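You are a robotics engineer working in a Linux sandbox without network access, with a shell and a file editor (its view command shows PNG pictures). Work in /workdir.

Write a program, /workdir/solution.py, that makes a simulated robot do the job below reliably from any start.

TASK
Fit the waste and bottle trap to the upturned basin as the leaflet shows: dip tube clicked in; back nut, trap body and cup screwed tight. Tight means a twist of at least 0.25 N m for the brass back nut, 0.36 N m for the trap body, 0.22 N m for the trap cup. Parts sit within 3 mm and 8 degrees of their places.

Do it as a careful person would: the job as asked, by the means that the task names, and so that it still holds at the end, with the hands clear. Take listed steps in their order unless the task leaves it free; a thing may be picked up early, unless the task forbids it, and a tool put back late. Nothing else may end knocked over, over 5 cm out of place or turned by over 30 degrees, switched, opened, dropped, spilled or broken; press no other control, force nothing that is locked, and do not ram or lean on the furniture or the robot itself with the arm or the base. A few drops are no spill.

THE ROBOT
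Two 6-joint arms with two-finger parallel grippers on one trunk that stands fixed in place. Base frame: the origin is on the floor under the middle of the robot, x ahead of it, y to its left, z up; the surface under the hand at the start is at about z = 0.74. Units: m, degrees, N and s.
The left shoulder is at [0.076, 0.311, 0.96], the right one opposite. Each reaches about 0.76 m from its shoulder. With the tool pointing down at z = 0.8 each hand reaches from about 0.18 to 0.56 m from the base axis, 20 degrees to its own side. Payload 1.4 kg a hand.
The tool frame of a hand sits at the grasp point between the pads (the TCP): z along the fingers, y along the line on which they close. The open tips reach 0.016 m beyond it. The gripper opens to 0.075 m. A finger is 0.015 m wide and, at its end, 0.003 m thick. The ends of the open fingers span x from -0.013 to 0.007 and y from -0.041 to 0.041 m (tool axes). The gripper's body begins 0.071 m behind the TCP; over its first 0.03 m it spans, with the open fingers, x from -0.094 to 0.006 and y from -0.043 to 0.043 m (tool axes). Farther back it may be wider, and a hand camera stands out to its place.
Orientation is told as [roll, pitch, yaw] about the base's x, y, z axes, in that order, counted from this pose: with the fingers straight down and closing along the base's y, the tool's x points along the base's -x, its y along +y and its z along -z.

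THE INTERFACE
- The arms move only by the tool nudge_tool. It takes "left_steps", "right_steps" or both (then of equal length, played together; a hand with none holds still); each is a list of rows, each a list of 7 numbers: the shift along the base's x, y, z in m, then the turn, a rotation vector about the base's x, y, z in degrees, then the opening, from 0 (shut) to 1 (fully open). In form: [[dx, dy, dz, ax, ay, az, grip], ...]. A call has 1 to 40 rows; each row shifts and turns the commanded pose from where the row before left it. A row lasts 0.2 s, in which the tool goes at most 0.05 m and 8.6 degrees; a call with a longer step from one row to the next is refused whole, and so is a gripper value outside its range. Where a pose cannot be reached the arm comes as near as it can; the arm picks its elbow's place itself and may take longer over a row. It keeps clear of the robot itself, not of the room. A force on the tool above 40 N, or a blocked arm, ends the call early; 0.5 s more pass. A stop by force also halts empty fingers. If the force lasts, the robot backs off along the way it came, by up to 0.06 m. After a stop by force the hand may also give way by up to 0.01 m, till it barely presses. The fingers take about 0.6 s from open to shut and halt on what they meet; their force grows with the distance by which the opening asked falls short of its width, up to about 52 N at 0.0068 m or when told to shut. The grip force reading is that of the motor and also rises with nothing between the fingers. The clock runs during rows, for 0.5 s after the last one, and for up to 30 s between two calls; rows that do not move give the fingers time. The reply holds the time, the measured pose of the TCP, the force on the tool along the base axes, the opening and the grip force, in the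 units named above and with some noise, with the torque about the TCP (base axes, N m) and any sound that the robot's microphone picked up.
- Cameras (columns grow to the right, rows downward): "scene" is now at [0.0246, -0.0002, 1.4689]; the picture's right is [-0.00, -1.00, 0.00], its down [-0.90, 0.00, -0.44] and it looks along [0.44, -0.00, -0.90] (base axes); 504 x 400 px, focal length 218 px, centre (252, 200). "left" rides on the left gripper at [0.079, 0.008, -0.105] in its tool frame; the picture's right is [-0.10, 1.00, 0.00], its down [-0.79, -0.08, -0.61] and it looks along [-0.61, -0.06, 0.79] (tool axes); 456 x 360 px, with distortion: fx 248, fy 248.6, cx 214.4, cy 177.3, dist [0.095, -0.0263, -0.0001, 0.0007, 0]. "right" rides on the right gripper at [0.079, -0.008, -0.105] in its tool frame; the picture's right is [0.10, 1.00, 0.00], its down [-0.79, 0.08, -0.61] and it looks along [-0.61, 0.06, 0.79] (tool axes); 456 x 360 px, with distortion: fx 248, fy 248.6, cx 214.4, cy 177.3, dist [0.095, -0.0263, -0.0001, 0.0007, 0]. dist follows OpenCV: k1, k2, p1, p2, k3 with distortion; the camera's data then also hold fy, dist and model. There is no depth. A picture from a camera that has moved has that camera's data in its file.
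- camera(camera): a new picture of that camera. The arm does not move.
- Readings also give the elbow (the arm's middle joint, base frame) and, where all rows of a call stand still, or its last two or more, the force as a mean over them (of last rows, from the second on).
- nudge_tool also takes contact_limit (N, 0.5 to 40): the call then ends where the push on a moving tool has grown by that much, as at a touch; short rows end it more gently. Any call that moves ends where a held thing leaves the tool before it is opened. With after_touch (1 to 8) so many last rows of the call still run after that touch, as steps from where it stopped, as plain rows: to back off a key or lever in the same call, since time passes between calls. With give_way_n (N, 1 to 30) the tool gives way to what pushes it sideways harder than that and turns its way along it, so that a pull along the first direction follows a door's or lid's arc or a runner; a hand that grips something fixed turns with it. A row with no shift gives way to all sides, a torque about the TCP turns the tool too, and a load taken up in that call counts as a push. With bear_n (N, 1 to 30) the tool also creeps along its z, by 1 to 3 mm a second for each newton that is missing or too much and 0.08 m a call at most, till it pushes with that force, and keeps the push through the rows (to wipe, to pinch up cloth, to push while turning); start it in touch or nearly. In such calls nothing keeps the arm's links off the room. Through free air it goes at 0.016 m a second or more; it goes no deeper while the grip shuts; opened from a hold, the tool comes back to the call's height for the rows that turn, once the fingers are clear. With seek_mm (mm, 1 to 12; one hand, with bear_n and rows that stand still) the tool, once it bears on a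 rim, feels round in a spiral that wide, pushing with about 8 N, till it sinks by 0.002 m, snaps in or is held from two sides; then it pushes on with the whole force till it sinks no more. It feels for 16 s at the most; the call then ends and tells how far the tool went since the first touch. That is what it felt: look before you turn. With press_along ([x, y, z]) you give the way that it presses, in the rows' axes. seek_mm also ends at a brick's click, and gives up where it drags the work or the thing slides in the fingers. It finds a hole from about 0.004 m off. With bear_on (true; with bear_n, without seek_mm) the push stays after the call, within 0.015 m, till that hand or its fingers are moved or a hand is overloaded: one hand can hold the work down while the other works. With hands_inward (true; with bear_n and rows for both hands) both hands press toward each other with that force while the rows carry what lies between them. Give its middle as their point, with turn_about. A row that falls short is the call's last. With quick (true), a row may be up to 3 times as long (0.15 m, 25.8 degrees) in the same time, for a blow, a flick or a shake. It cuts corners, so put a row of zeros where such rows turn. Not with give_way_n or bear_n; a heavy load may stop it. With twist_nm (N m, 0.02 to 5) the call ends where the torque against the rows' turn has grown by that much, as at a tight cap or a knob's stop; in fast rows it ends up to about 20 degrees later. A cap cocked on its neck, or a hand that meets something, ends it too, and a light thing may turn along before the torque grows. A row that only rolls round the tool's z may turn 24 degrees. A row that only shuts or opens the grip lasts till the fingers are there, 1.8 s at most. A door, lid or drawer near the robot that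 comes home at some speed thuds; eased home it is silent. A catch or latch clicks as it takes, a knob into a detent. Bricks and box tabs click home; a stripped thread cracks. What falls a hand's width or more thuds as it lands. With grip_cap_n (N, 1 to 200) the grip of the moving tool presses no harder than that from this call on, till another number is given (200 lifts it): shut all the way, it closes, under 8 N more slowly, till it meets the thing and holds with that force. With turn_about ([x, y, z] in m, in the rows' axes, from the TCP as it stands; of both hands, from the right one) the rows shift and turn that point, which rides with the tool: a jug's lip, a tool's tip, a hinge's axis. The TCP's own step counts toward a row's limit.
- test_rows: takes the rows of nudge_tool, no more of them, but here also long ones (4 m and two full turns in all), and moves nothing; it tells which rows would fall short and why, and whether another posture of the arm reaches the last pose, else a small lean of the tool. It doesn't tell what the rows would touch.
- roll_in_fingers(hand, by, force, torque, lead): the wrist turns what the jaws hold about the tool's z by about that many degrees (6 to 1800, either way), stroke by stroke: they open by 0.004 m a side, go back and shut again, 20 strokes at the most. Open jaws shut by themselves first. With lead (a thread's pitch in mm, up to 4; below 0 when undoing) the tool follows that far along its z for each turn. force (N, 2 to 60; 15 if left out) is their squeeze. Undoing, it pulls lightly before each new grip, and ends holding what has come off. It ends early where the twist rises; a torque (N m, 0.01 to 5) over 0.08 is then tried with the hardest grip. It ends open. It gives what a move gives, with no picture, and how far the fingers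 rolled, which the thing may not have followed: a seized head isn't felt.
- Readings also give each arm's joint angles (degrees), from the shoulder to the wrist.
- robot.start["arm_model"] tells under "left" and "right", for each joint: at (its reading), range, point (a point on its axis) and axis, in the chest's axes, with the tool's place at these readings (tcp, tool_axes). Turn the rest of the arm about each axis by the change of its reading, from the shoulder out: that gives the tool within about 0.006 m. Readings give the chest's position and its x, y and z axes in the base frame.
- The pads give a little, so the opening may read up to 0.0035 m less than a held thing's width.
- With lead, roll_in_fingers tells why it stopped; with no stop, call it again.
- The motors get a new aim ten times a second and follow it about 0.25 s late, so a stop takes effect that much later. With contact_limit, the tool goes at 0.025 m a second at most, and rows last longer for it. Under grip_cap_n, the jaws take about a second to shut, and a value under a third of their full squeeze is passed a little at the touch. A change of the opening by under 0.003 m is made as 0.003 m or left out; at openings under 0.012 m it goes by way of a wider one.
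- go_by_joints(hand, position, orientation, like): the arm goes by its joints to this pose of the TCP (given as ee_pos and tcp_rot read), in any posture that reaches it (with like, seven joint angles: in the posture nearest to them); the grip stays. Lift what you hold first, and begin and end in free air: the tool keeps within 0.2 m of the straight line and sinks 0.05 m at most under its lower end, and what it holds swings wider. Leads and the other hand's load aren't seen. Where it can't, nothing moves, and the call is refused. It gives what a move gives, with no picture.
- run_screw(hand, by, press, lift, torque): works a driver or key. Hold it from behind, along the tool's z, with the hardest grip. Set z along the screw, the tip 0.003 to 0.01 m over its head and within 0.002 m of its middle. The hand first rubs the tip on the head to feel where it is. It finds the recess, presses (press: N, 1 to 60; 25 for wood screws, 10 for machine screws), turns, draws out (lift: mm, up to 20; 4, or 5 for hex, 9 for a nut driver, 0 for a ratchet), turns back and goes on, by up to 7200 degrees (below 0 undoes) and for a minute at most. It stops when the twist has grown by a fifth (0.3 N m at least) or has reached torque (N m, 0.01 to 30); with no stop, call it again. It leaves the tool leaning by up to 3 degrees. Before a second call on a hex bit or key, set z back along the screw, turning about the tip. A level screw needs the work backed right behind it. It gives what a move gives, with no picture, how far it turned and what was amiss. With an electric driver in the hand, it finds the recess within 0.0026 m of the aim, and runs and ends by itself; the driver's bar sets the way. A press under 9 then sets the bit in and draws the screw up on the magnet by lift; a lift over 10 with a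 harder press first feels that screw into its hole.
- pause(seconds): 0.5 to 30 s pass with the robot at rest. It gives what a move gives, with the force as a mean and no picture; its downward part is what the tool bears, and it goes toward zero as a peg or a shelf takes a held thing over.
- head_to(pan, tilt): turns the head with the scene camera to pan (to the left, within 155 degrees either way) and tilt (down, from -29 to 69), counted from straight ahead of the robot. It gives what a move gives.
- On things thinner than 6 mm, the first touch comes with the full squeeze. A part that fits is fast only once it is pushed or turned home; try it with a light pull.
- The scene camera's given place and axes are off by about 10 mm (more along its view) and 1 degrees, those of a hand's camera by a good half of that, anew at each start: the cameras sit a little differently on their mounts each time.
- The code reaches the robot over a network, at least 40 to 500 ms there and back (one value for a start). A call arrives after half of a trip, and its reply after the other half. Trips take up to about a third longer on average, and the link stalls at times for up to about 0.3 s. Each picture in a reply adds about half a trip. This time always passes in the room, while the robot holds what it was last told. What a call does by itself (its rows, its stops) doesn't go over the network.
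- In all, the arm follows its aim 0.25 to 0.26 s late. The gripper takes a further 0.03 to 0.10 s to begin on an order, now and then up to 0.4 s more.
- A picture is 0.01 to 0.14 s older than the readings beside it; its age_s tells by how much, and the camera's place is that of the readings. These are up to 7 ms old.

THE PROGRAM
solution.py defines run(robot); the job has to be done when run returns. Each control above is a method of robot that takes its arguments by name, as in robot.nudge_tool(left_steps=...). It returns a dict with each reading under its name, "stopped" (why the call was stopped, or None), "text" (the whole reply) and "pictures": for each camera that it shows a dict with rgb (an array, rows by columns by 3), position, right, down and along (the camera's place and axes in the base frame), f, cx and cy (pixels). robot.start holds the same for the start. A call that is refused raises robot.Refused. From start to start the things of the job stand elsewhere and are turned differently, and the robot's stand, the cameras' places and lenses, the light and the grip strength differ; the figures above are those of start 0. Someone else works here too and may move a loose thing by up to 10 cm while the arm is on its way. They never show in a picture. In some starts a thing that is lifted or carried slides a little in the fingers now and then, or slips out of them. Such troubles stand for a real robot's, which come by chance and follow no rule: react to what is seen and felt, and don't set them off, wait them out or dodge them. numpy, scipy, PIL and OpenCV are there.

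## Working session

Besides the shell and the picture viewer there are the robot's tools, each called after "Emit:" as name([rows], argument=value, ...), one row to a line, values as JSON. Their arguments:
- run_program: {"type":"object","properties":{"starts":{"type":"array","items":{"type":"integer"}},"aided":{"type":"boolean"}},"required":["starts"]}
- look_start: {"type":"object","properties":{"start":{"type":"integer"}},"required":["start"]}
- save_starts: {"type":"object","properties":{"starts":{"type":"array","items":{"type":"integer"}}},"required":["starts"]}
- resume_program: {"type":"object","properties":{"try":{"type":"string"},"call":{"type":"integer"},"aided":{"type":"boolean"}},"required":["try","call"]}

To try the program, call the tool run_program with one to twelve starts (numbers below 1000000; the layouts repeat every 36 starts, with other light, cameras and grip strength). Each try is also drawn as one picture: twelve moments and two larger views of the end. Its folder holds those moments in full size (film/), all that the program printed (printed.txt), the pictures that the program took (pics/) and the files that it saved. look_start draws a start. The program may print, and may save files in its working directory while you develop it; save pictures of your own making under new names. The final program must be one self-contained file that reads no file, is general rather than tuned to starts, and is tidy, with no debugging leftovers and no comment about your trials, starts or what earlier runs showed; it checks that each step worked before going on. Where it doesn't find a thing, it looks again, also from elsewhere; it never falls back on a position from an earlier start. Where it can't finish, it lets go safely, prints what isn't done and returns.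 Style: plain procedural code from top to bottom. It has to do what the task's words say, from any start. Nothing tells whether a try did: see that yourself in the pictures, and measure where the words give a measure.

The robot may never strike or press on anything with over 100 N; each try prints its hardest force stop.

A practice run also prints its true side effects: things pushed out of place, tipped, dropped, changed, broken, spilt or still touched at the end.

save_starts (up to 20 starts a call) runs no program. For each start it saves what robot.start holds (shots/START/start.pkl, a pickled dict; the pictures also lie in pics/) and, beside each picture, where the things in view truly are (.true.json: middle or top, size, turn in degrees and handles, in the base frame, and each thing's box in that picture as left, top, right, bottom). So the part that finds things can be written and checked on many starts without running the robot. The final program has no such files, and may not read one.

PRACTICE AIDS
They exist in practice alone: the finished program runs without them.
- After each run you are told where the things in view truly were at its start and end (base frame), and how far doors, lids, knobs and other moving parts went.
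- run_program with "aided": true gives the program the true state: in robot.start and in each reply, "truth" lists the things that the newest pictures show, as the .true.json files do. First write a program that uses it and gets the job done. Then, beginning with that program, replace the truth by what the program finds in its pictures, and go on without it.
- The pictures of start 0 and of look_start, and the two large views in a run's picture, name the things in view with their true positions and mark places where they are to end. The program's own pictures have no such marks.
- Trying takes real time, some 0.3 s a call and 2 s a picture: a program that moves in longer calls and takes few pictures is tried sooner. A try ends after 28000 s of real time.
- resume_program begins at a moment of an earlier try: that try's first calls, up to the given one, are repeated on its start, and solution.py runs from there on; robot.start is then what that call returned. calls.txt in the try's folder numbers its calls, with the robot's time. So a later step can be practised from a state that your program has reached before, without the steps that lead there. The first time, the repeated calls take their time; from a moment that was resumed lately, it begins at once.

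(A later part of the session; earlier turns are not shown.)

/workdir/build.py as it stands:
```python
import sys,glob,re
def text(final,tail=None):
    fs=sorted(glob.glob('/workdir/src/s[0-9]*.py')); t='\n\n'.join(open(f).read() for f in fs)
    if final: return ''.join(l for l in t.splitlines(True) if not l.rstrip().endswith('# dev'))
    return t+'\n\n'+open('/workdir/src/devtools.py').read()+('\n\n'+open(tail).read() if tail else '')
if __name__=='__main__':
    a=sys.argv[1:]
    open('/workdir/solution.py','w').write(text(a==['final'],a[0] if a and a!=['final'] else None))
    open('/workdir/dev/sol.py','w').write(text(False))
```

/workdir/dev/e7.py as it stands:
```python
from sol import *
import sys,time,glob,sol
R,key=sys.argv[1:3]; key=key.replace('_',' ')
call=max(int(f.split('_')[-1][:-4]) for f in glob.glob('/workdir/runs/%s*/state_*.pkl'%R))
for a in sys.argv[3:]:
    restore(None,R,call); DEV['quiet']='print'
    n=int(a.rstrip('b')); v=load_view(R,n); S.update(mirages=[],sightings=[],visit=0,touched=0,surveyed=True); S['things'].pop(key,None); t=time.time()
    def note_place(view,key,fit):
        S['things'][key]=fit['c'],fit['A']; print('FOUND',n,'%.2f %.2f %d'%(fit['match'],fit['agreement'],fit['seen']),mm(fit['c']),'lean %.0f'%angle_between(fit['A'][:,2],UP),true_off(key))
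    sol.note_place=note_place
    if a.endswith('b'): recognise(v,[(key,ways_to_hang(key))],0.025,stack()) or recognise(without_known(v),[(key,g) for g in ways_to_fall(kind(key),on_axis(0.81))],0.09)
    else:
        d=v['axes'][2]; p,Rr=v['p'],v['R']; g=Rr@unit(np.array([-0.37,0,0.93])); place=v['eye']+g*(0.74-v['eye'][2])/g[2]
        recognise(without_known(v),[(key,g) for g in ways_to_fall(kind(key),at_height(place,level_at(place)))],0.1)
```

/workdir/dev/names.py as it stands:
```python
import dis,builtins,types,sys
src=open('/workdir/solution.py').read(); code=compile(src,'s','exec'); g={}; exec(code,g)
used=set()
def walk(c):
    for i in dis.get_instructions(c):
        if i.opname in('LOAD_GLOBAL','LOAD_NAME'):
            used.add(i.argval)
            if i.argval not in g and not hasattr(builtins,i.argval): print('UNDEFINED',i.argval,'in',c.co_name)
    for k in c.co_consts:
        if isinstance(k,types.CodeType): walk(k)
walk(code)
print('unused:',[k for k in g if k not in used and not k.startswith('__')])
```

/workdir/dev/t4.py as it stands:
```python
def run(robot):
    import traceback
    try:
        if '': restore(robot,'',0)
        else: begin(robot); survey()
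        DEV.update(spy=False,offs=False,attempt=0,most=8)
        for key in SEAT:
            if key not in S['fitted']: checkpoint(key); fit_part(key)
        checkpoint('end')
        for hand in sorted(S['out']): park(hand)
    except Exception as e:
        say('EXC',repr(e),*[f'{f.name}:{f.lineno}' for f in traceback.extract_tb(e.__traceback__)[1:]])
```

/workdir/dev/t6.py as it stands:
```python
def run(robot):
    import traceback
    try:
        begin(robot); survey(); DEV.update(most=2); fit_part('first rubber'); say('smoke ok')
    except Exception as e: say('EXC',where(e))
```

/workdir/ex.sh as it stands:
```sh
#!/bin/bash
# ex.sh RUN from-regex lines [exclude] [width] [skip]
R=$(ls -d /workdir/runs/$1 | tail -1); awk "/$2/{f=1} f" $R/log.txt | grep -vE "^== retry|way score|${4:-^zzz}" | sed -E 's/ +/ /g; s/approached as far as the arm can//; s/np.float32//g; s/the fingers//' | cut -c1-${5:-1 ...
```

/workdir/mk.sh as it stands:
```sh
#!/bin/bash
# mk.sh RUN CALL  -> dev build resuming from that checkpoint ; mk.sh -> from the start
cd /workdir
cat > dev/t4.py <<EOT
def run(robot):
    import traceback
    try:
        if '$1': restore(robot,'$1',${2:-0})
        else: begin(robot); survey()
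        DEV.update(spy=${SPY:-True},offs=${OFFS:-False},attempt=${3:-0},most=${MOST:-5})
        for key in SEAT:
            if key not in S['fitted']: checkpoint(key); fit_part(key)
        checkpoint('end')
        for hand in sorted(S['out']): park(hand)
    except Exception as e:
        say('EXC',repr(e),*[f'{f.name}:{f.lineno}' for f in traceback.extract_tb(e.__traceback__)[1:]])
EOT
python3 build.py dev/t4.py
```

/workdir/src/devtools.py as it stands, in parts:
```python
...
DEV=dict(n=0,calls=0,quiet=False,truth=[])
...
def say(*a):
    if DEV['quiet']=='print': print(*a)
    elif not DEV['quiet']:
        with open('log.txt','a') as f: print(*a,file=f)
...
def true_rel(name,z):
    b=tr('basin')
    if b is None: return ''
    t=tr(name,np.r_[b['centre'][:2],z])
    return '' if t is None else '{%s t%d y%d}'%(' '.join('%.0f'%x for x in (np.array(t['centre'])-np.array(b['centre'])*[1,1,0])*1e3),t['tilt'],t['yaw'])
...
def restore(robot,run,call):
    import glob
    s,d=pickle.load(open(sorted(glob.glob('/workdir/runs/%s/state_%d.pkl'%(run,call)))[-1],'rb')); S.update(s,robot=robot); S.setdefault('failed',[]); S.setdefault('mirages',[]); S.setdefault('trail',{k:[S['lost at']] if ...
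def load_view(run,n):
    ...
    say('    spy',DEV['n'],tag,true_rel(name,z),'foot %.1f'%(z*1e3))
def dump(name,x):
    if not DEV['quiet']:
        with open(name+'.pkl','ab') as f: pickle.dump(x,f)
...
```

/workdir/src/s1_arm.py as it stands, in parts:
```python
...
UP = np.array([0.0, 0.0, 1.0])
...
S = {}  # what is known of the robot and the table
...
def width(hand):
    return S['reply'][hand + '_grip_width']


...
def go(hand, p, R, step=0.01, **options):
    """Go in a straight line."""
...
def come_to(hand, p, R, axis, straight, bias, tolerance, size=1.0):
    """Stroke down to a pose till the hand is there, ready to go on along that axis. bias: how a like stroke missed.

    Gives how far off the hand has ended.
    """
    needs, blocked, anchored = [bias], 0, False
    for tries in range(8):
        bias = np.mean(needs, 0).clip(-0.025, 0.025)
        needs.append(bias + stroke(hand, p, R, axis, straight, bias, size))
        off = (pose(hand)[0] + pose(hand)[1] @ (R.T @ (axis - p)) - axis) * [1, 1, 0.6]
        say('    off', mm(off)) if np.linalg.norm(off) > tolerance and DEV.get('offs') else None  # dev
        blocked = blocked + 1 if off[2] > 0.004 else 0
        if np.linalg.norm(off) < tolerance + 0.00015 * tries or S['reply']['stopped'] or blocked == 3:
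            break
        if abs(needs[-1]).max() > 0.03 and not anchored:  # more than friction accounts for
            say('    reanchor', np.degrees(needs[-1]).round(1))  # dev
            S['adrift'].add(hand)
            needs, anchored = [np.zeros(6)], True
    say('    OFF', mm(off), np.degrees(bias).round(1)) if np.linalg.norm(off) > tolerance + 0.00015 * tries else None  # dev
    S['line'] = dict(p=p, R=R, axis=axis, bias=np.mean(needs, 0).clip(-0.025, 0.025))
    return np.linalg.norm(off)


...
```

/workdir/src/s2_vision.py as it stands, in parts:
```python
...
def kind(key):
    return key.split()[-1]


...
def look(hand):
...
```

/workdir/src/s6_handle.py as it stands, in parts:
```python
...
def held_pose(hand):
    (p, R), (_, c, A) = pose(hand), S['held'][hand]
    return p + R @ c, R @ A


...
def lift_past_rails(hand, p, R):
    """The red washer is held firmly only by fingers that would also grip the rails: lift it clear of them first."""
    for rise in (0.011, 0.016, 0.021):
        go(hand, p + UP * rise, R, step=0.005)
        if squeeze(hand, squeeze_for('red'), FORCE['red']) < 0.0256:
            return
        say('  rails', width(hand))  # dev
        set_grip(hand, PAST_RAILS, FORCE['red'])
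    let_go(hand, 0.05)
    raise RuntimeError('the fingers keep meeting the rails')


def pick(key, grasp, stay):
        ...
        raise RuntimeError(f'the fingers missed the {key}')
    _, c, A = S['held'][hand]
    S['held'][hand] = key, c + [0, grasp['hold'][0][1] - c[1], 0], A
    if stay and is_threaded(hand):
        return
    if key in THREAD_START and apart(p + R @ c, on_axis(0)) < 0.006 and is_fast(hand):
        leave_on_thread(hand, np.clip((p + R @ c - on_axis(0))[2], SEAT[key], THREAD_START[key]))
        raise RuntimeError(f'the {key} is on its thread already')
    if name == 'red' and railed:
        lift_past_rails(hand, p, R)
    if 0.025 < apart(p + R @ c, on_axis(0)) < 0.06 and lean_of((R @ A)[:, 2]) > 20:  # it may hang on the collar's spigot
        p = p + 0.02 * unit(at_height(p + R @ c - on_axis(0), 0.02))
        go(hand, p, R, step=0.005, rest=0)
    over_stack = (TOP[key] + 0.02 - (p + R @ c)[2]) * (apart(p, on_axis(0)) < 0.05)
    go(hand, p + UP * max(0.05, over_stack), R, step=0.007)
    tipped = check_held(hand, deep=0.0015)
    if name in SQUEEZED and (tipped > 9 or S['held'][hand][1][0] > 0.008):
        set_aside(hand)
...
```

```bash
cd /workdir; ./ex.sh 091_start110 '== blue call' 200 'viewpoint|stack |nothing|board|find again| seen' 100 | head -44;  ./ex.sh 091_start110 '== cup call' 200 'viewpoint|stack |nothing|board| held' 130 | tail -22
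```

```text
== blue call 844 t2071 13:36 cpu 74
 plan blue left cost 6/1 tilt 35 hd -30
 held 150 0.58 [-10.6 1.7 2.4] tip 20.4 w 36.3 
 aside 40
 held 151 0.00 [0.0 0.0 0.0] tip 0.0 w 36.3 unseen
 TROUBLE the blue slipped out of 
 plan blue left cost 15/9 tilt 40 hd 55
 held 157 0.00 [0.0 0.0 0.0] tip 0.0 w 33.9 unseen
 TROUBLE the blue slipped out of 
 plan blue left cost 19/14 tilt 35 hd -86
 !! c908 stopped in row 2 (left hand): the held thing left the tool
 held 162 0.97 [14.4 0.0 -2.5] tip 4.2 w 33.3 
 aside 7
 held 163 0.78 [-0.2 0.0 0.7] tip 1.1 w 33.3 
 TROUBLE the blue was held too loosely
 plan blue left cost 22/17 tilt 35 hd -2
 held 166 0.82 [1.8 -0.1 0.5] tip 1.0 w 32.7 
 held 167 0.81 [0.3 0.0 -0.7] tip 0.3 w 32.7 
 truly {-1 -1 962 t3 y33}
 held 168 0.79 [0.5 0.1 -0.7] tip 0.6 w 32.7 
 lowered, held up 4.2 w 32.7
 TROUBLE the blue did not go over
 held 169 0.87 [0.2 0.1 -0.7] tip 6.8 w 32.7 
 aside 8
 held 170 0.93 [-0.3 -0.1 0.5] tip 0.1 w 32.7 
 plan blue right cost 21/17 tilt 35 hd 3
 held 173 0.90 [0.7 0.0 0.4] tip 0.7 w 33.9 
 held 174 0.70 [-0.2 -0.0 0.4] tip 0.4 w 33.9 
 truly {0 1 962 t2 y45}
 held 175 0.66 [0.2 -0.0 -0.5] tip 0.4 w 33.9 
 TROUBLE the blue did not go over
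 held 176 0.00 [0.0 0.0 0.0] tip 0.0 w 35.4 unseen
 TROUBLE the blue slipped out of 
 seated blue 177 False 0.23 [-9.9 2.0 12.2] lean 3.8 {-3 1 929 t19 y52} None
 seated blue 178 True 0.61 [0.1 0.5 -0.5] lean 3.4 {-3 1 929 t19 y52} 
== cup call 994 t2422 13:39 cpu 91
 plan cup right cost 5/0 tilt 35 hd 4
 held 181 0.75 [-2.1 -0.2 -0.3] tip 0.5 w 59.1 
 held 182 0.60 [-0.1 0.1 -0.1] tip 0.3 w 59.1 
 truly {1 -2 959 t1 y-77}
 held 183 0.72 [0.3 -0.0 -0.5] tip 0.0 w 59.1 
 truly {1 2 961 t1 y-77}
 held 184 0.73 [-0.2 -0.0 0.2] tip 0.0 w 59.1 
 touched [2.0 -2.2 4.2] hu 4.1 from 0.2
 seated blue 193 False 0.35 [6.5 7.8 4.1] lean 0.9 {1 1 927 t15 y-14} ((-0.107242346), (0.06371784))
 find again blue [469.3 -16.2 917.9]
 seen 194 blue 0.68 1.00 raw z 927.9 lean 14.6 [468.6 -17.9 927.9] {off -2 -2 3 y-14/-1}
 plan blue right cost 6/0 tilt 29 hd -4
 seen 195 blue 0.64 1.00 raw z 926.1 lean 13.7 [468.7 -14.7 926.1] {off -2 1 1 y-14/29}
 seen 196 blue 0.63 1.00 raw z 926.3 lean 14.2 [467.7 -15.3 926.3] {off -3 0 1 y-14/29}
 truly {1 1 927 t15 y-15}
 down
 seated blue 200 True 0.79 [0.1 -1.4 0.9] lean 1.7 {1 0 920 t0 y-12} 
 plan cup right cost 5/0 tilt 35 hd -3
 seen 201 cup 0.71 1.00 raw z 738.7 lean 0.3 [501.3 -243.0 739.4] {off -3 -3 -1 y-117/4}
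 seen 202 cup 0.72 1.00 raw z 738.6 lean 0.2 [500.9 -240.2 739.1] {off -3 -0 -1 y-117/4}
 truly {0 0 960 t1 y-67}
 touched [-0.2 -0.8 1.0] hu 5.0 from -0.3
 drawn [-1.1 -1.2 0.0] hu -2.2 deg 60
 pulled up 1.7 of 11.0 [-8.5, -10.4, -9.3]
 screwing cup 6.4 right tilt 30 from 80 to 0
 twist free 0.13 0.49
 !! c1250 right hand out of reach, : row 1 (row 1: the arm can't take that pose from this posture; short by 0.0 m and 3.0 degrees)
 tight after 1009 z 923.6 free [0.1 0.13 0.16] higher 0.0
 seated cup 221 True 0.66 [0.3 0.8 -0.1] lean 0.6 {0 0 945 t0 y-81} 
== end call 1254 t3013 13:44 cpu 109
```

```bash
cd /workdir; grep -B7 -h 'does not get down' runs/091_start12[46]/log.txt | grep -E 'plan|OFF|reanchor|seen|!!' | sed -E 's/ +/ /g' | cut -c1-110; echo; grep -B12 -A4 -h 'keep missing' runs/091_start128/log.txt | sed -E 's/ +/ /g' | cut -c1-110; echo; grep -A8 -h 'second rubber has slid' runs/091_start114/log.txt | sed -E 's/ +/ /g' | cut -c1-110
```

```text
 plan body right cost 15/9 tilt -30 hd -32 -> [480.0 -440.0] up
 seen 81 body 0.70 0.92 raw z 767.8 lean 89.9 [219.9 -165.4 767.8] {off 2 -4 0 y98/6}
 seen 82 body 0.74 0.89 raw z 768.9 lean 89.7 [219.5 -166.2 768.9] {off 2 -5 0 y98/6}
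 reanchor [ 0.1 1.7 0. -1.9 0.2 -0.2]
 OFF [-0.9 -0.3 5.6] [0. 0. 0. 0. 0. 0.]
 plan body right cost 22/16 tilt -30 hd -33 -> [480.0 -440.0] up
 seen 84 body 0.72 0.91 raw z 768.7 lean 89.8 [219.8 -167.4 768.7] {off 2 -6 0 y98/6}
 seen 85 body 0.73 0.89 raw z 769.3 lean 89.8 [219.7 -166.4 769.3] {off 2 -5 0 y98/6}
 reanchor [ 0. 1.8 -0. -2. 0.2 -0.1]
 OFF [-1.5 -0.7 5.6] [0. 0. 0. 0. 0. 0.]
 !! c440 right hand out of reach, approached as far as the arm can: row 1 (row 1: the arm would meet the robot
 !! c444 right hand out of reach, approached as far as the arm can: row 7 (row 7: the arm would meet the robot
 !! c449 right hand out of reach, approached as far as the arm can: row 7 (row 7: the arm would meet the robot
 OFF [8.6 5.9 -1.3] [-1.2 1.4 -1.4 -0.6 -1.4 1.4]

 bad width 0.058
 sight 56 0.42 [-0.2 -0.3 -0.2] z 854.0 {0 0 859 t0 y-103}
 !! c215 right hand out of reach, approached as far as the arm can: row 1 (row 1: the arm can't take that pose
 sight 57 0.38 [-3.4 0.9 2.1] z 853.2 {0 0 858 t0 y140}
 sight 63 0.43 [-0.5 0.3 -0.2] z 850.1 {0 0 855 t0 y20}
 sight 66 0.36 [2.0 -1.0 -0.8] z 848.4 {0 0 854 t0 y139}
 sight 68 0.41 [1.5 -2.1 -2.4] z 847.3 {0 0 853 t0 y-41}
 sight 70 0.48 [-2.4 1.7 1.7] z 846.5 {0 0 852 t0 y-159}
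 bad width 0.0602
 bad width 0.0602
 bad width 0.0405
 bad width 0.0405
 TROUBLE the fingers keep missing the nut
== retry nut call 378 t1011 13:27 cpu 36
 waste 75 right 1.00 1.00 [3.2 1.6 -1.9] z 872.8 raw 875.7 b -0.34
 seated nut 75 False 0.63 [-0.7 -6.4 4.5] lean 1.2 {0 0 852 t0 y-162} (np.float32(0.7224729), np.float32(-0.55
 waste 76 right 1.00 1.00 [-0.0 0.5 -1.6] z 871.2 raw 872.8 b -0.34

 TROUBLE the second rubber has slid in the fingers
== retry second rubber call 146 t317 13:21 cpu 27
 held 43 0.81 [3.0 0.7 -6.6] tip 38.9 w 58.1 
 held 44 0.77 [0.1 0.0 -0.2] tip 0.2 w 58.1 
 waste 44 left 1.00 1.00 [1.4 0.1 -1.0] z 872.1 raw 871.9 b 0.02
 truly {1 -2 885 t0 y-177}
 held 45 0.75 [-0.1 -0.0 0.2] tip 0.3 w 58.1 
 waste 45 left 0.55 0.33 [-1.0 -0.2 -1.0] z 871.0 raw 871.0 b 0.02
 held 46 0.52 [-0.3 -0.2 0.1] tip 0.2 w 58.1 
```

```bash
cd /workdir; cat > /tmp/e3.py <<'EOT'
import sys; sys.path.insert(0,'dev'); from ed import *
sub('s6_handle.py',"""        go(hand, p + UP * rise, R, step=0.005)
""","""        peek(hand, 'closed')  # dev
        go(hand, p + UP * rise, R, step=0.005)
        peek(hand, 'risen')  # dev
""")
sub('s6_handle.py',"""    if name == 'red' and railed:
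""","""    peek(hand, 'closed') if name == 'blue' else None  # dev
    if name == 'red' and railed:
""")
sub('s1_arm.py',"needs, anchored = [np.zeros(6)], True","needs, blocked, anchored = [np.zeros(6)], min(blocked, 1), True")
s=open('src/devtools.py').read()
s=s.replace("def dump(name,x):","""def peek(hand,tag):
    if not DEV['truth'] or hand not in S['held']: return
    look(hand); name=kind(S['held'][hand][0]); z=held_pose(hand)[0][2]
    say('    peek',DEV['n'],tag,true_rel(name,z),'foot %.1f w %.1f f %s'%(z*1e3,width(hand)*1e3,S['reply'][hand+'_grip_force']))
def dump(name,x):""").replace("S.setdefault('failed',[]);","S.setdefault('failed',[]); S.setdefault('match',{});")
open('src/devtools.py','w').write(s)
EOT
python3 /tmp/e3.py; python3 build.py final && python3 dev/names.py; SPY=False MOST=8 ./mk.sh; python3 dev/names.py; cd dev; python3 e7.py 091_start127 body 97 99 136 2>&1 | cut -c1-110 | grep -v group; cd ..; python3 build.py dev/t6.py
```

```text
unused: ['run']
unused: ['run', 'os', 'restore', 'load_view', 'undump']
FOUND 97 0.31 0.92 159 [537.3 -130.1 728.2] lean 5 {off -18 3 -4 y-82/-78}
FOUND 99 0.33 0.96 165 [541.9 -138.4 800.2] lean 176 {off -14 -1 -2 y-82/-79}
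  nothing 136 at [326.8 338.2 770.9] 0.20 0.60 False
```

Emit:
run_program(starts=[127], aided=true)

```text
start 127: the program ran to its end; ended at 224 s after 96 calls; force stops 0; side effects: none; picture: runs/092_start127/film.png
truly, at the start (base frame, m): upturned steel basin middle [0.53, 0.09, 0.806], turned -90.0 degrees; thick rubber washer middle [0.359, 0.46, 0.757], turned -90.0 degrees; grey overflow collar middle [0.453, -0.191, 0.75], turned -19.0 degrees; thick rubber washer middle [0.358, 0.28, 0.757], turned -90.0 degrees; white plastic washer middle [0.358, 0.37, 0.755], turned -90.0 degrees; small red washer middle [0.45, 0.319, 0.755], turned -90.0 degrees; blue sealing ring middle [0.45, 0.419, 0.756], turned -90.0 degrees; brass back nut middle [0.436, -0.337, 0.745], turned -141.0 degrees; trap body middle [0.583, -0.141, 0.766], turned -72.0 degrees; grey dip tube middle [0.484, -0.091, 0.756], turned -154.0 degrees; trap cup middle [0.631, -0.341, 0.764], turned -16.0 degrees; blue taped plastic pipe middle [0.468, -0.515, 0.792], turned -90.0 degrees; red taped copper pipe middle [0.468, -0.565, 0.792], turned -90.0 degrees; long copper pipe middle [0.532, -0.515, 0.804], turned -90.0 degrees; long plastic pipe middle [0.532, -0.565, 0.804], turned -90.0 degrees; grey blanking plug middle [0.468, -0.615, 0.769], turned -90.0 degrees
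truly, at the end (base frame, m): upturned steel basin middle [0.53, 0.09, 0.806], turned -90.0 degrees; grey overflow collar middle [0.453, -0.191, 0.75], turned -19.0 degrees; thick rubber washer middle [0.53, 0.09, 0.813], turned -27.0 degrees; brass back nut middle [0.436, -0.337, 0.745], turned -141.0 degrees; trap body middle [0.583, -0.141, 0.766], turned -72.0 degrees; grey dip tube middle [0.484, -0.091, 0.756], turned -154.0 degrees; trap cup middle [0.631, -0.341, 0.764], turned -16.0 degrees; trap leaflet middle [0.799, 0.244, 0.873], turned -89.0 degrees; washer board middle [0.404, 0.369, 0.747], turned -90.0 degrees; blue taped plastic pipe middle [0.468, -0.515, 0.792], turned -90.0 degrees; red taped copper pipe middle [0.468, -0.565, 0.792], turned -90.0 degrees; grey blanking plug middle [0.468, -0.615, 0.769], turned -90.0 degrees; long copper pipe middle [0.532, -0.515, 0.804], turned -90.0 degrees; long plastic pipe middle [0.532, -0.565, 0.804], turned -90.0 degrees
```

```bash
cd /workdir; grep -E 'seen|nothing|again|smoke|EXC' runs/092_start127/log.txt | cut -c1-100; SPY=False MOST=8 ./mk.sh
```

```text
  seen 10 body 0.75 0.99 raw z 763.8 lean 88.8 [607.5 -115.3 763.8] {off -6 -1 0 y-72/-160}
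  seen 11 collar 0.82 1.00 raw z 741.1 lean 1.8 [434.9 -191.7 740.3] {off -7 -4 0 y-19/-17}
  seen 12 nut 0.65 0.98 raw z 743.7 lean 2.7 [432.1 -340.1 740.3] {off -4 -3 1 y-141/39}
  seen 13 tube 0.91 1.00 raw z 756.8 lean 89.3 [499.4 -126.5 756.8] {off -2 0 0 y-154/116}
  nothing 14 at [524.5 -130.4 740.0] 0.29 -0.02 False
  nothing 15 at [628.5 -110.4 740.0] 0.39 -0.03 False
 find again cup
  seen 17 cup 0.78 0.86 raw z 730.7 lean 1.9 [629.6 -344.3 739.3] {off -1 -3 -1 y-16/0}
  seen 18 first rubber 0.79 1.00 raw z 750.6 lean 0.5 [353.7 281.0 753.2] {off -4 1 -1 y-90/-89}
  seen 19 first rubber 0.80 1.00 raw z 752.3 lean 0.3 [353.1 283.7 753.4] {off -5 4 -1 y-90/-89}
  seen 20 first rubber 0.78 1.00 raw z 753.3 lean 0.2 [352.3 280.4 753.8] {off -6 0 -0 y-90/-89}
smoke ok
```

Emit:
run_program(starts=[133,134,137,138,140,141,148,163,146,144,152,153], aided=true)

```text
start 133: the program ran to its end; ended at 1990 s after 823 calls; force stops 0; side effects: none; picture: runs/093_start133/film.png
truly, at the start (base frame, m): upturned steel basin middle [0.42, 0.088, 0.806], turned -94.0 degrees; thick rubber washer middle [0.31, 0.488, 0.757], turned -90.0 degrees; grey overflow collar middle [0.463, -0.135, 0.75], turned 156.0 degrees; thick rubber washer middle [0.31, 0.308, 0.757], turned -90.0 degrees; white plastic washer middle [0.31, 0.398, 0.755], turned -90.0 degrees; small red washer middle [0.402, 0.348, 0.755], turned -90.0 degrees; blue sealing ring middle [0.402, 0.448, 0.756], turned -90.0 degrees; brass back nut middle [0.442, -0.303, 0.745], turned -18.0 degrees; trap body middle [0.268, -0.35, 0.766], turned 164.0 degrees; grey dip tube middle [0.306, -0.151, 0.756], turned -63.0 degrees; trap cup middle [0.658, -0.173, 0.764],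 turned 170.0 degrees; washer board middle [0.356, 0.398, 0.747], turned -90.0 degrees; blue taped plastic pipe middle [0.368, -0.515, 0.792], turned -90.0 degrees
truly, at the end (base frame, m): upturned steel basin middle [0.415, 0.085, 0.806], turned -96.0 degrees; grey overflow collar middle [0.404, 0.088, 0.826], turned 162.0 degrees; blue sealing ring middle [0.414, 0.085, 0.92], turned 146.0 degrees; brass back nut middle [0.415, 0.085, 0.85], turned 82.0 degrees; trap body middle [0.417, 0.07, 0.895], turned -81.0 degrees; trap cup middle [0.415, 0.085, 0.945], turned -143.0 degrees; blue taped plastic pipe middle [0.368, -0.515, 0.792], turned -90.0 degrees; red taped copper pipe middle [0.368, -0.565, 0.792], turned -90.0 degrees; grey blanking plug middle [0.368, -0.615, 0.769], turned -90.0 degrees; long copper pipe middle [0.432, -0.515, 0.804], turned -90.0 degrees; long plastic pipe middle [0.432, -0.565, 0.804], turned -90.0 degrees; washer board middle [0.355, 0.398, 0.747], turned -90.0 degrees; pipe stand middle [0.4, -0.59, 0.753], turned -90.0 degrees; red taped plastic pipe middle [0.432, -0.615, 0.786], turned -90.0 degrees

start 134: the program ran to its end; ended at 4622 s after 1829 calls; force stops 0; side effects: none; picture: runs/093_start134/film.png
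truly, at the start (base frame, m): upturned steel basin middle [0.469, 0.024, 0.806], turned 105.0 degrees; thick rubber washer middle [0.451, 0.474, 0.757], turned -84.0 degrees; grey overflow collar middle [0.377, -0.223, 0.75], turned 101.0 degrees; thick rubber washer middle [0.47, 0.295, 0.757], turned -84.0 degrees; white plastic washer middle [0.46, 0.384, 0.755], turned -84.0 degrees; small red washer middle [0.557, 0.344, 0.755], turned -84.0 degrees; blue sealing ring middle [0.547, 0.444, 0.756], turned -84.0 degrees; brass back nut middle [0.381, -0.423, 0.745], turned -58.0 degrees; trap body middle [0.488, -0.272, 0.766], turned -118.0 degrees; grey dip tube middle [0.718, -0.234, 0.756], turned 53.0 degrees; trap cup middle [0.603, -0.373, 0.764], turned -90.0 degrees; blue taped plastic pipe middle [0.468, -0.565, 0.792], turned -90.0 degrees; red taped copper pipe middle [0.468, -0.615, 0.792], turned -90.0 degrees; long copper pipe middle [0.532, -0.565, 0.804], turned -90.0 degrees; washer board middle [0.506, 0.389, 0.747], turned -84.0 degrees; long plastic pipe middle [0.532, -0.615, 0.804], turned -90.0 degrees
truly, at the end (base frame, m): upturned steel basin middle [0.465, 0.021, 0.806], turned 103.0 degrees; grey overflow collar middle [0.457, 0.028, 0.826], turned 145.0 degrees; blue sealing ring middle [0.465, 0.022, 0.92], turned -42.0 degrees; brass back nut middle [0.465, 0.021, 0.85], turned 16.0 degrees; trap body middle [0.479, 0.025, 0.895], turned 15.0 degrees; trap cup middle [0.465, 0.021, 0.945], turned -35.0 degrees; blue taped plastic pipe middle [0.468, -0.565, 0.792], turned -90.0 degrees; red taped copper pipe middle [0.468, -0.615, 0.792], turned -90.0 degrees; grey blanking plug middle [0.468, -0.665, 0.769], turned -90.0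 degrees

start 137: the program ran to its end; ended at 2737 s after 1094 calls; force stops 0; side effects: none; picture: runs/093_start137/film.png
truly, at the start (base frame, m): upturned steel basin middle [0.421, 0.038, 0.806], turned -87.0 degrees; thick rubber washer middle [0.338, 0.435, 0.757], turned -101.0 degrees; grey overflow collar middle [0.259, -0.227, 0.75], turned -128.0 degrees; thick rubber washer middle [0.303, 0.258, 0.757], turned -101.0 degrees; white plastic washer middle [0.321, 0.346, 0.755], turned -101.0 degrees; small red washer middle [0.401, 0.279, 0.755], turned -101.0 degrees; blue sealing ring middle [0.421, 0.378, 0.756], turned -101.0 degrees; brass back nut middle [0.375, -0.228, 0.745], turned 127.0 degrees; trap body middle [0.527, -0.171, 0.766], turned -167.0 degrees; grey dip tube middle [0.479, -0.288, 0.756], turned -80.0 degrees; trap cup middle [0.304, -0.431, 0.764], turned 28.0 degrees; washer board middle [0.366, 0.337, 0.747], turned -101.0 degrees; thread tape spool middle [0.35, 0.82, 0.748], turned -90.0 degrees; blue taped plastic pipe middle [0.368, -0.565, 0.792], turned -90.0 degrees
truly, at the end (base frame, m): upturned steel basin middle [0.412, 0.032, 0.806], turned -88.0 degrees; grey overflow collar middle [0.408, 0.021, 0.826], turned -107.0 degrees; blue sealing ring middle [0.412, 0.033, 0.92], turned -160.0 degrees; brass back nut middle [0.412, 0.032, 0.85], turned 138.0 degrees; trap body middle [0.411, 0.018, 0.895], turned -91.0 degrees; trap cup middle [0.412, 0.032, 0.945], turned 143.0 degrees; blue taped plastic pipe middle [0.368, -0.565, 0.792], turned -90.0 degrees; red taped copper pipe middle [0.368, -0.615, 0.792], turned -90.0 degrees; long copper pipe middle [0.432, -0.565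, 0.804], turned -90.0 degrees; long plastic pipe middle [0.432, -0.615, 0.804], turned -90.0 degrees; grey blanking plug middle [0.368, -0.665, 0.769], turned -90.0 degrees; washer board middle [0.366, 0.337, 0.747], turned -101.0 degrees; pipe stand middle [0.4, -0.64, 0.753], turned -90.0 degrees; red taped plastic pipe middle [0.432, -0.665, 0.786], turned -90.0 degrees

start 138: the program ran to its end; ended at 2806 s after 1136 calls; force stops 0; side effects: none; picture: runs/093_start138/film.png
truly, at the start (base frame, m): upturned steel basin middle [0.43, -0.06, 0.806], turned -90.0 degrees; thick rubber washer middle [0.337, 0.35, 0.757], turned -67.0 degrees; grey overflow collar middle [0.228, -0.095, 0.75], turned -180.0 degrees; thick rubber washer middle [0.408, 0.185, 0.757], turned -67.0 degrees; white plastic washer middle [0.372, 0.267, 0.755], turned -67.0 degrees; small red washer middle [0.476, 0.258, 0.755], turned -67.0 degrees; blue sealing ring middle [0.437, 0.349, 0.756], turned -67.0 degrees; brass back nut middle [0.65, -0.186, 0.745], turned -5.0 degrees; trap body middle [0.295, -0.439, 0.766], turned 36.0 degrees; grey dip tube middle [0.518, -0.371, 0.756], turned -103.0 degrees; trap cup middle [0.261, -0.299, 0.764], turned -110.0 degrees; washer board middle [0.415, 0.285, 0.747], turned -67.0 degrees; thread tape spool middle [0.35, 0.72, 0.748], turned -90.0 degrees
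truly, at the end (base frame, m): upturned steel basin middle [0.428, -0.061, 0.806], turned -91.0 degrees; thick rubber washer middle [0.427, -0.061, 0.839], turned -45.0 degrees; grey overflow collar middle [0.432, -0.049, 0.826], turned 68.0 degrees; thick rubber washer middle [0.427, -0.061, 0.813], turned -46.0 degrees; white plastic washer middle [0.427, -0.061, 0.843], turned -46.0 degrees; blue sealing ring middle [0.428, -0.061, 0.92], turned 95.0 degrees; brass back nut middle [0.428, -0.061, 0.85], turned 6.0 degrees; trap body middle [0.434, -0.074, 0.895], turned -64.0 degrees; grey dip tube middle [0.428, -0.061, 0.916], turned 127.0 degrees; trap cup middle [0.428, -0.061, 0.945], turned -155.0 degrees; blue taped plastic pipe middle [0.368, -0.665, 0.792], turned -90.0 degrees; red taped copper pipe middle [0.368, -0.715, 0.792], turned -90.0 degrees; long copper pipe middle [0.432, -0.665, 0.804], turned -90.0 degrees; thread tape spool middle [0.35, 0.72, 0.748], turned -90.0 degrees; long plastic pipe middle [0.432, -0.715, 0.804], turned -90.0 degrees; grey blanking plug middle [0.368, -0.765, 0.769], turned -90.0 degrees

start 140: the program ran to its end; ended at 2815 s after 1015 calls; force stops 0; side effects: none; picture: runs/093_start140/film.png
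truly, at the start (base frame, m): upturned steel basin middle [0.384, 0.09, 0.806], turned -79.0 degrees; thick rubber washer middle [0.357, 0.53, 0.757], turned -100.0 degrees; grey overflow collar middle [0.254, -0.216, 0.75], turned -108.0 degrees; thick rubber washer middle [0.327, 0.353, 0.757], turned -100.0 degrees; white plastic washer middle [0.342, 0.442, 0.755], turned -100.0 degrees; small red washer middle [0.424, 0.377, 0.755], turned -100.0 degrees; blue sealing ring middle [0.441, 0.475, 0.756], turned -100.0 degrees; brass back nut middle [0.364, -0.141, 0.745], turned 148.0 degrees; trap body middle [0.491, -0.365, 0.766], turned -15.0 degrees; grey dip tube middle [0.397, -0.251, 0.756], turned -62.0 degrees; trap cup middle [0.582, -0.192, 0.764], turned 72.0 degrees; washer board middle [0.388, 0.434, 0.747], turned -100.0 degrees; trap leaflet middle [0.675, 0.343, 0.873], turned -96.0 degrees
truly, at the end (base frame, m): upturned steel basin middle [0.384, 0.09, 0.806], turned -79.0 degrees; thick rubber washer middle [0.384, 0.09, 0.839], turned 141.0 degrees; grey overflow collar middle [0.375, 0.084, 0.826], turned -146.0 degrees; thick rubber washer middle [0.384, 0.09, 0.813], turned 133.0 degrees; white plastic washer middle [0.384, 0.09, 0.843], turned 132.0 degrees; small red washer middle [0.413, 0.115, 0.83], turned -71.0 degrees; blue sealing ring middle [0.441, 0.475, 0.756], turned -100.0 degrees; brass back nut middle [0.384, 0.09, 0.85], turned 178.0 degrees; trap body middle [0.491, -0.365, 0.766], turned -15.0 degrees; grey dip tube middle [0.397, -0.251, 0.756], turned -62.0 degrees; trap cup middle [0.582, -0.192, 0.764], turned 72.0 degrees; washer board middle [0.387, 0.434, 0.747], turned -100.0 degrees; trap leaflet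 middle [0.675, 0.343, 0.873], turned -96.0 degrees

start 141: the program ran to its end; ended at 2674 s after 976 calls; force stops 0; side effects: none; picture: runs/093_start141/film.png
truly, at the start (base frame, m): upturned steel basin middle [0.43, 0.09, 0.806], turned -90.0 degrees; thick rubber washer middle [0.305, 0.508, 0.757], turned -76.0 degrees; grey overflow collar middle [0.284, -0.173, 0.75], turned -103.0 degrees; thick rubber washer middle [0.35, 0.333, 0.757], turned -76.0 degrees; white plastic washer middle [0.328, 0.421, 0.755], turned -76.0 degrees; small red washer middle [0.429, 0.395, 0.755], turned -76.0 degrees; blue sealing ring middle [0.404, 0.492, 0.756], turned -76.0 degrees; brass back nut middle [0.264, -0.367, 0.745], turned 65.0 degrees; trap body middle [0.224, 0.016, 0.766], turned 107.0 degrees; grey dip tube middle [0.549, -0.108, 0.756], turned -156.0 degrees; trap cup middle [0.451, -0.232, 0.764], turned -16.0 degrees; blue taped plastic pipe middle [0.368, -0.515, 0.792], turned -90.0 degrees; long copper pipe middle [0.432, -0.515, 0.804], turned -90.0 degrees; red taped copper pipe middle [0.368, -0.565, 0.792], turned -90.0 degrees; long plastic pipe middle [0.432, -0.565, 0.804], turned -90.0 degrees; grey blanking plug middle [0.368, -0.615, 0.769], turned -90.0 degrees
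truly, at the end (base frame, m): upturned steel basin middle [0.427, 0.087, 0.806], turned -96.0 degrees; grey overflow collar middle [0.427, 0.076, 0.826], turned -89.0 degrees; blue sealing ring middle [0.428, 0.087, 0.92], turned 139.0 degrees; brass back nut middle [0.427, 0.087, 0.85], turned -165.0 degrees; trap body middle [0.415, 0.094, 0.895], turned 151.0 degrees; trap cup middle [0.427, 0.087, 0.945], turned 15.0 degrees; blue taped plastic pipe middle [0.368, -0.515, 0.792], turned -90.0 degrees; red taped copper pipe middle [0.368, -0.565, 0.792], turned -90.0 degrees; grey blanking plug middle [0.368, -0.615, 0.769], turned -90.0 degrees; long copper pipe middle [0.432, -0.515, 0.804], turned -90.0 degrees; long plastic pipe middle [0.432, -0.565, 0.804], turned -90.0 degrees; washer board middle [0.373, 0.432, 0.747], turned -75.0 degrees; pipe stand middle [0.4, -0.59, 0.753], turned -90.0 degrees; red taped plastic pipe middle [0.432, -0.615, 0.786], turned -90.0 degrees

start 148: the program ran to its end; ended at 2052 s after 811 calls; force stops 0; side effects: none; picture: runs/093_start148/film.png
truly, at the start (base frame, m): upturned steel basin middle [0.62, -0.152, 0.806], turned -14.0 degrees; thick rubber washer middle [0.351, 0.461, 0.757], turned -115.0 degrees; grey overflow collar middle [0.351, -0.443, 0.75], turned 47.0 degrees; thick rubber washer middle [0.273, 0.298, 0.757], turned -115.0 degrees; white plastic washer middle [0.312, 0.38, 0.755], turned -115.0 degrees; small red washer middle [0.373, 0.295, 0.755], turned -115.0 degrees; blue sealing ring middle [0.416, 0.385, 0.756], turned -115.0 degrees; brass back nut middle [0.257, -0.334, 0.745], turned 80.0 degrees; trap body middle [0.506, -0.396, 0.766], turned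 105.0 degrees; grey dip tube middle [0.372, -0.111, 0.756], turned 60.0 degrees; trap cup middle [0.234, -0.114, 0.764], turned 76.0 degrees; washer board middle [0.353, 0.36, 0.747], turned -115.0 degrees
truly, at the end (base frame, m): upturned steel basin middle [0.609, -0.15, 0.806], turned -14.0 degrees; thick rubber washer middle [0.609, -0.15, 0.839], turned 81.0 degrees; grey overflow collar middle [0.619, -0.145, 0.826], turned 26.0 degrees; thick rubber washer middle [0.608, -0.15, 0.813], turned 175.0 degrees; white plastic washer middle [0.609, -0.15, 0.843], turned 101.0 degrees; small red washer middle [0.478, -0.292, 0.741], turned 166.0 degrees; blue sealing ring middle [0.416, 0.384, 0.756], turned -116.0 degrees; brass back nut middle [0.609, -0.15, 0.85], turned -136.0 degrees; trap body middle [0.506, -0.396, 0.766], turned 105.0 degrees; grey dip tube middle [0.372, -0.111, 0.756], turned 60.0 degrees; trap cup middle [0.234, -0.114, 0.764], turned 76.0 degrees; long copper pipe middle [0.432, -0.565, 0.804], turned -90.0 degrees; blue taped plastic pipe middle [0.368, -0.565, 0.792], turned -90.0 degrees; long plastic pipe middle [0.432, -0.615, 0.804], turned -90.0 degrees; pipe stand middle [0.4, -0.64, 0.753], turned -90.0 degrees; washer board middle [0.353, 0.359, 0.747], turned -116.0 degrees

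start 163: the program ran to its end; ended at 4170 s after 1678 calls; force stops 0; side effects: none; picture: runs/093_start163/film.png
truly, at the start (base frame, m): upturned steel basin middle [0.53, 0.09, 0.806], turned -90.0 degrees; thick rubber washer middle [0.359, 0.46, 0.757], turned -90.0 degrees; grey overflow collar middle [0.453, -0.191, 0.75], turned -19.0 degrees; thick rubber washer middle [0.358, 0.28, 0.757], turned -90.0 degrees; white plastic washer middle [0.358, 0.37, 0.755], turned -90.0 degrees; small red washer middle [0.45, 0.319, 0.755], turned -90.0 degrees; blue sealing ring middle [0.45, 0.419, 0.756], turned -90.0 degrees; brass back nut middle [0.436, -0.337, 0.745], turned -141.0 degrees; trap body middle [0.583, -0.141, 0.766], turned -72.0 degrees; grey dip tube middle [0.484, -0.091, 0.756], turned -154.0 degrees; trap cup middle [0.631, -0.341, 0.764], turned -16.0 degrees; blue taped plastic pipe middle [0.468, -0.515, 0.792], turned -90.0 degrees; red taped copper pipe middle [0.468, -0.565, 0.792], turned -90.0 degrees; long copper pipe middle [0.532, -0.515, 0.804], turned -90.0 degrees; washer board middle [0.404, 0.369, 0.747], turned -90.0 degrees; grey blanking plug middle [0.468, -0.615, 0.769], turned -90.0 degrees
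truly, at the end (base frame, m): upturned steel basin middle [0.524, 0.092, 0.806], turned -93.0 degrees; grey overflow collar middle [0.535, 0.09, 0.826], turned -11.0 degrees; blue sealing ring middle [0.525, 0.092, 0.92], turned 152.0 degrees; brass back nut middle [0.524, 0.092, 0.85], turned -110.0 degrees; trap body middle [0.514, 0.083, 0.895], turned -138.0 degrees; trap cup middle [0.524, 0.092, 0.945], turned 57.0 degrees; washer board middle [0.404, 0.369, 0.747], turned -90.0 degrees; blue taped plastic pipe middle [0.468, -0.515, 0.792], turned -90.0 degrees; red taped copper pipe middle [0.468, -0.565, 0.792], turned -90.0 degrees; grey blanking plug middle [0.468, -0.615, 0.769], turned -90.0 degrees

start 146: the program ran to its end; ended at 2610 s after 1028 calls; force stops 0; side effects: none; picture: runs/093_start146/film.png
truly, at the start (base frame, m): upturned steel basin middle [0.48, -0.015, 0.806], turned -5.0 degrees; thick rubber washer middle [0.465, 0.395, 0.757], turned -65.0 degrees; grey overflow collar middle [0.761, -0.215, 0.75], turned 129.0 degrees; thick rubber washer middle [0.54, 0.231, 0.757], turned -65.0 degrees; white plastic washer middle [0.502, 0.313, 0.755], turned -65.0 degrees; small red washer middle [0.607, 0.306, 0.755], turned -65.0 degrees; blue sealing ring middle [0.565, 0.397, 0.756], turned -65.0 degrees; brass back nut middle [0.443, -0.452, 0.745], turned 179.0 degrees; trap body middle [0.536, -0.242, 0.766], turned 36.0 degrees; grey dip tube middle [0.696, -0.076, 0.756], turned -94.0 degrees; trap cup middle [0.548, -0.47, 0.764], turned -141.0 degrees; blue taped plastic pipe middle [0.518, -0.615, 0.792], turned -90.0 degrees; red taped copper pipe middle [0.518, -0.665, 0.792], turned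 -90.0 degrees; washer board middle [0.544, 0.332, 0.747], turned -65.0 degrees; long copper pipe middle [0.582, -0.615, 0.804], turned -90.0 degrees; long plastic pipe middle [0.582, -0.665, 0.804], turned -90.0 degrees
truly, at the end (base frame, m): upturned steel basin middle [0.467, -0.018, 0.806], turned -8.0 degrees; thick rubber washer middle [0.467, -0.018, 0.839], turned -59.0 degrees; grey overflow collar middle [0.458, -0.011, 0.826], turned 141.0 degrees; thick rubber washer middle [0.468, -0.018, 0.813], turned -60.0 degrees; white plastic washer middle [0.467, -0.018, 0.843], turned -60.0 degrees; blue sealing ring middle [0.467, -0.019, 0.92], turned -134.0 degrees; brass back nut middle [0.467, -0.018, 0.85], turned -116.0 degrees; trap body middle [0.458, -0.03, 0.895], turned -129.0 degrees; grey dip tube middle [0.467, -0.018, 0.916], turned -19.0 degrees; trap cup middle [0.467, -0.018, 0.945], turned -81.0 degrees

start 144: the program ran to its end; ended at 802 s after 303 calls; force stops 0; side effects: none; picture: runs/093_start144/film.png
truly, at the start (base frame, m): upturned steel basin middle [0.422, 0.043, 0.806], turned -89.0 degrees; thick rubber washer middle [0.347, 0.449, 0.757], turned -87.0 degrees; grey overflow collar middle [0.349, -0.194, 0.75], turned 37.0 degrees; thick rubber washer middle [0.356, 0.269, 0.757], turned -87.0 degrees; white plastic washer middle [0.351, 0.359, 0.755], turned -87.0 degrees; small red washer middle [0.446, 0.313, 0.755], turned -87.0 degrees; blue sealing ring middle [0.441, 0.413, 0.756], turned -87.0 degrees; brass back nut middle [0.208, -0.005, 0.745], turned -32.0 degrees; trap body middle [0.466, -0.178, 0.766], turned -84.0 degrees; grey dip tube middle [0.359, -0.393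, 0.756], turned -20.0 degrees; trap cup middle [0.473, -0.427, 0.764], turned -47.0 degrees; washer board middle [0.397, 0.361, 0.747], turned -87.0 degrees
truly, at the end (base frame, m): upturned steel basin middle [0.422, 0.043, 0.806], turned -89.0 degrees; thick rubber washer middle [0.423, 0.043, 0.839], turned 136.0 degrees; grey overflow collar middle [0.43, 0.051, 0.826], turned 50.0 degrees; thick rubber washer middle [0.423, 0.043, 0.813], turned -44.0 degrees; white plastic washer middle [0.423, 0.043, 0.843], turned 135.0 degrees; small red washer middle [0.446, 0.313, 0.755], turned -87.0 degrees; blue sealing ring middle [0.441, 0.413, 0.756], turned -87.0 degrees; brass back nut middle [0.208, -0.005, 0.745], turned -32.0 degrees; trap body middle [0.466, -0.178, 0.766], turned -84.0 degrees; washer board middle [0.397, 0.361, 0.747], turned -87.0 degrees

start 152: the program ran to its end; ended at 2400 s after 1008 calls; force stops 0; side effects: none; picture: runs/093_start152/film.png
truly, at the start (base frame, m): upturned steel basin middle [0.416, -0.033, 0.806], turned 93.0 degrees; thick rubber washer middle [0.362, 0.402, 0.757], turned -122.0 degrees; grey overflow collar middle [0.611, -0.182, 0.75], turned -84.0 degrees; thick rubber washer middle [0.266, 0.249, 0.757], turned -122.0 degrees; white plastic washer middle [0.314, 0.326, 0.755], turned -122.0 degrees; small red washer middle [0.366, 0.234, 0.755], turned -122.0 degrees; blue sealing ring middle [0.419, 0.319, 0.756], turned -122.0 degrees; brass back nut middle [0.222, -0.205, 0.745], turned 19.0 degrees; trap body middle [0.247, -0.35, 0.766], turned -142.0 degrees; grey dip tube middle [0.307, -0.509, 0.756], turned 141.0 degrees; trap cup middle [0.503, -0.404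, 0.764], turned 37.0 degrees; washer board middle [0.353, 0.301, 0.747], turned -122.0 degrees; trap leaflet middle [0.704, 0.259, 0.873], turned -92.0 degrees; blue taped plastic pipe middle [0.368, -0.615, 0.792], turned -90.0 degrees
truly, at the end (base frame, m): upturned steel basin middle [0.413, -0.037, 0.806], turned 89.0 degrees; thick rubber washer middle [0.412, -0.037, 0.839], turned 115.0 degrees; grey overflow collar middle [0.41, -0.047, 0.826], turned -103.0 degrees; white plastic washer middle [0.412, -0.037, 0.843], turned 114.0 degrees; blue sealing ring middle [0.413, -0.037, 0.92], turned 134.0 degrees; brass back nut middle [0.413, -0.037, 0.85], turned 66.0 degrees; trap body middle [0.424, -0.045, 0.895], turned -36.0 degrees; grey dip tube middle [0.413, -0.037, 0.916], turned -156.0 degrees; trap cup middle [0.413, -0.037, 0.945], turned 89.0 degrees; blue taped plastic pipe middle [0.368, -0.615, 0.792], turned -90.0 degrees; red taped copper pipe middle [0.368, -0.665, 0.792], turned -90.0 degrees; long copper pipe middle [0.432, -0.615, 0.804], turned -90.0 degrees; washer board middle [0.352, 0.302, 0.747], turned -122.0 degrees; long plastic pipe middle [0.432, -0.665, 0.804], turned -90.0 degrees; grey blanking plug middle [0.368, -0.715, 0.769], turned -90.0 degrees; pipe stand middle [0.4, -0.69, 0.753], turned -90.0 degrees

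start 153: the program ran to its end; ended at 2133 s after 933 calls; force stops 0; side effects: none; picture: runs/093_start153/film.png
truly, at the start (base frame, m): upturned steel basin middle [0.43, 0.09, 0.806], turned -90.0 degrees; thick rubber washer middle [0.361, 0.51, 0.757], turned -112.0 degrees; grey overflow collar middle [0.231, -0.063, 0.75], turned -73.0 degrees; thick rubber washer middle [0.294, 0.343, 0.757], turned -112.0 degrees; white plastic washer middle [0.328, 0.427, 0.755], turned -112.0 degrees; small red washer middle [0.394, 0.346, 0.755], turned -112.0 degrees; blue sealing ring middle [0.432, 0.439, 0.756], turned -112.0 degrees; brass back nut middle [0.305, -0.263, 0.745], turned -67.0 degrees; trap body middle [0.441, -0.166, 0.766], turned -44.0 degrees; grey dip tube middle [0.583, -0.237, 0.756], turned 93.0 degrees; trap cup middle [0.639, -0.027, 0.764], turned 130.0 degrees; washer board middle [0.37, 0.41, 0.747], turned -112.0 degrees
truly, at the end (base frame, m): upturned steel basin middle [0.422, 0.087, 0.806], turned -91.0 degrees; grey overflow collar middle [0.411, 0.087, 0.826], turned -177.0 degrees; blue sealing ring middle [0.422, 0.087, 0.92], turned 101.0 degrees; brass back nut middle [0.422, 0.087, 0.85], turned -104.0 degrees; trap body middle [0.43, 0.099, 0.895], turned 55.0 degrees; trap cup middle [0.422, 0.087, 0.945], turned 162.0 degrees; blue taped plastic pipe middle [0.368, -0.515, 0.792], turned -90.0 degrees; red taped copper pipe middle [0.368, -0.565, 0.792], turned -90.0 degrees; grey blanking plug middle [0.368, -0.615, 0.769], turned -90.0 degrees; long copper pipe middle [0.432, -0.515, 0.804], turned -90.0 degrees; long plastic pipe middle [0.432, -0.565, 0.804], turned -90.0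 degrees; pipe stand middle [0.4, -0.59, 0.753], turned -90.0 degrees; red taped plastic pipe middle [0.432, -0.615, 0.786], turned -90.0 degrees; washer board middle [0.396, 0.391, 0.747], turned -83.0 degrees
```

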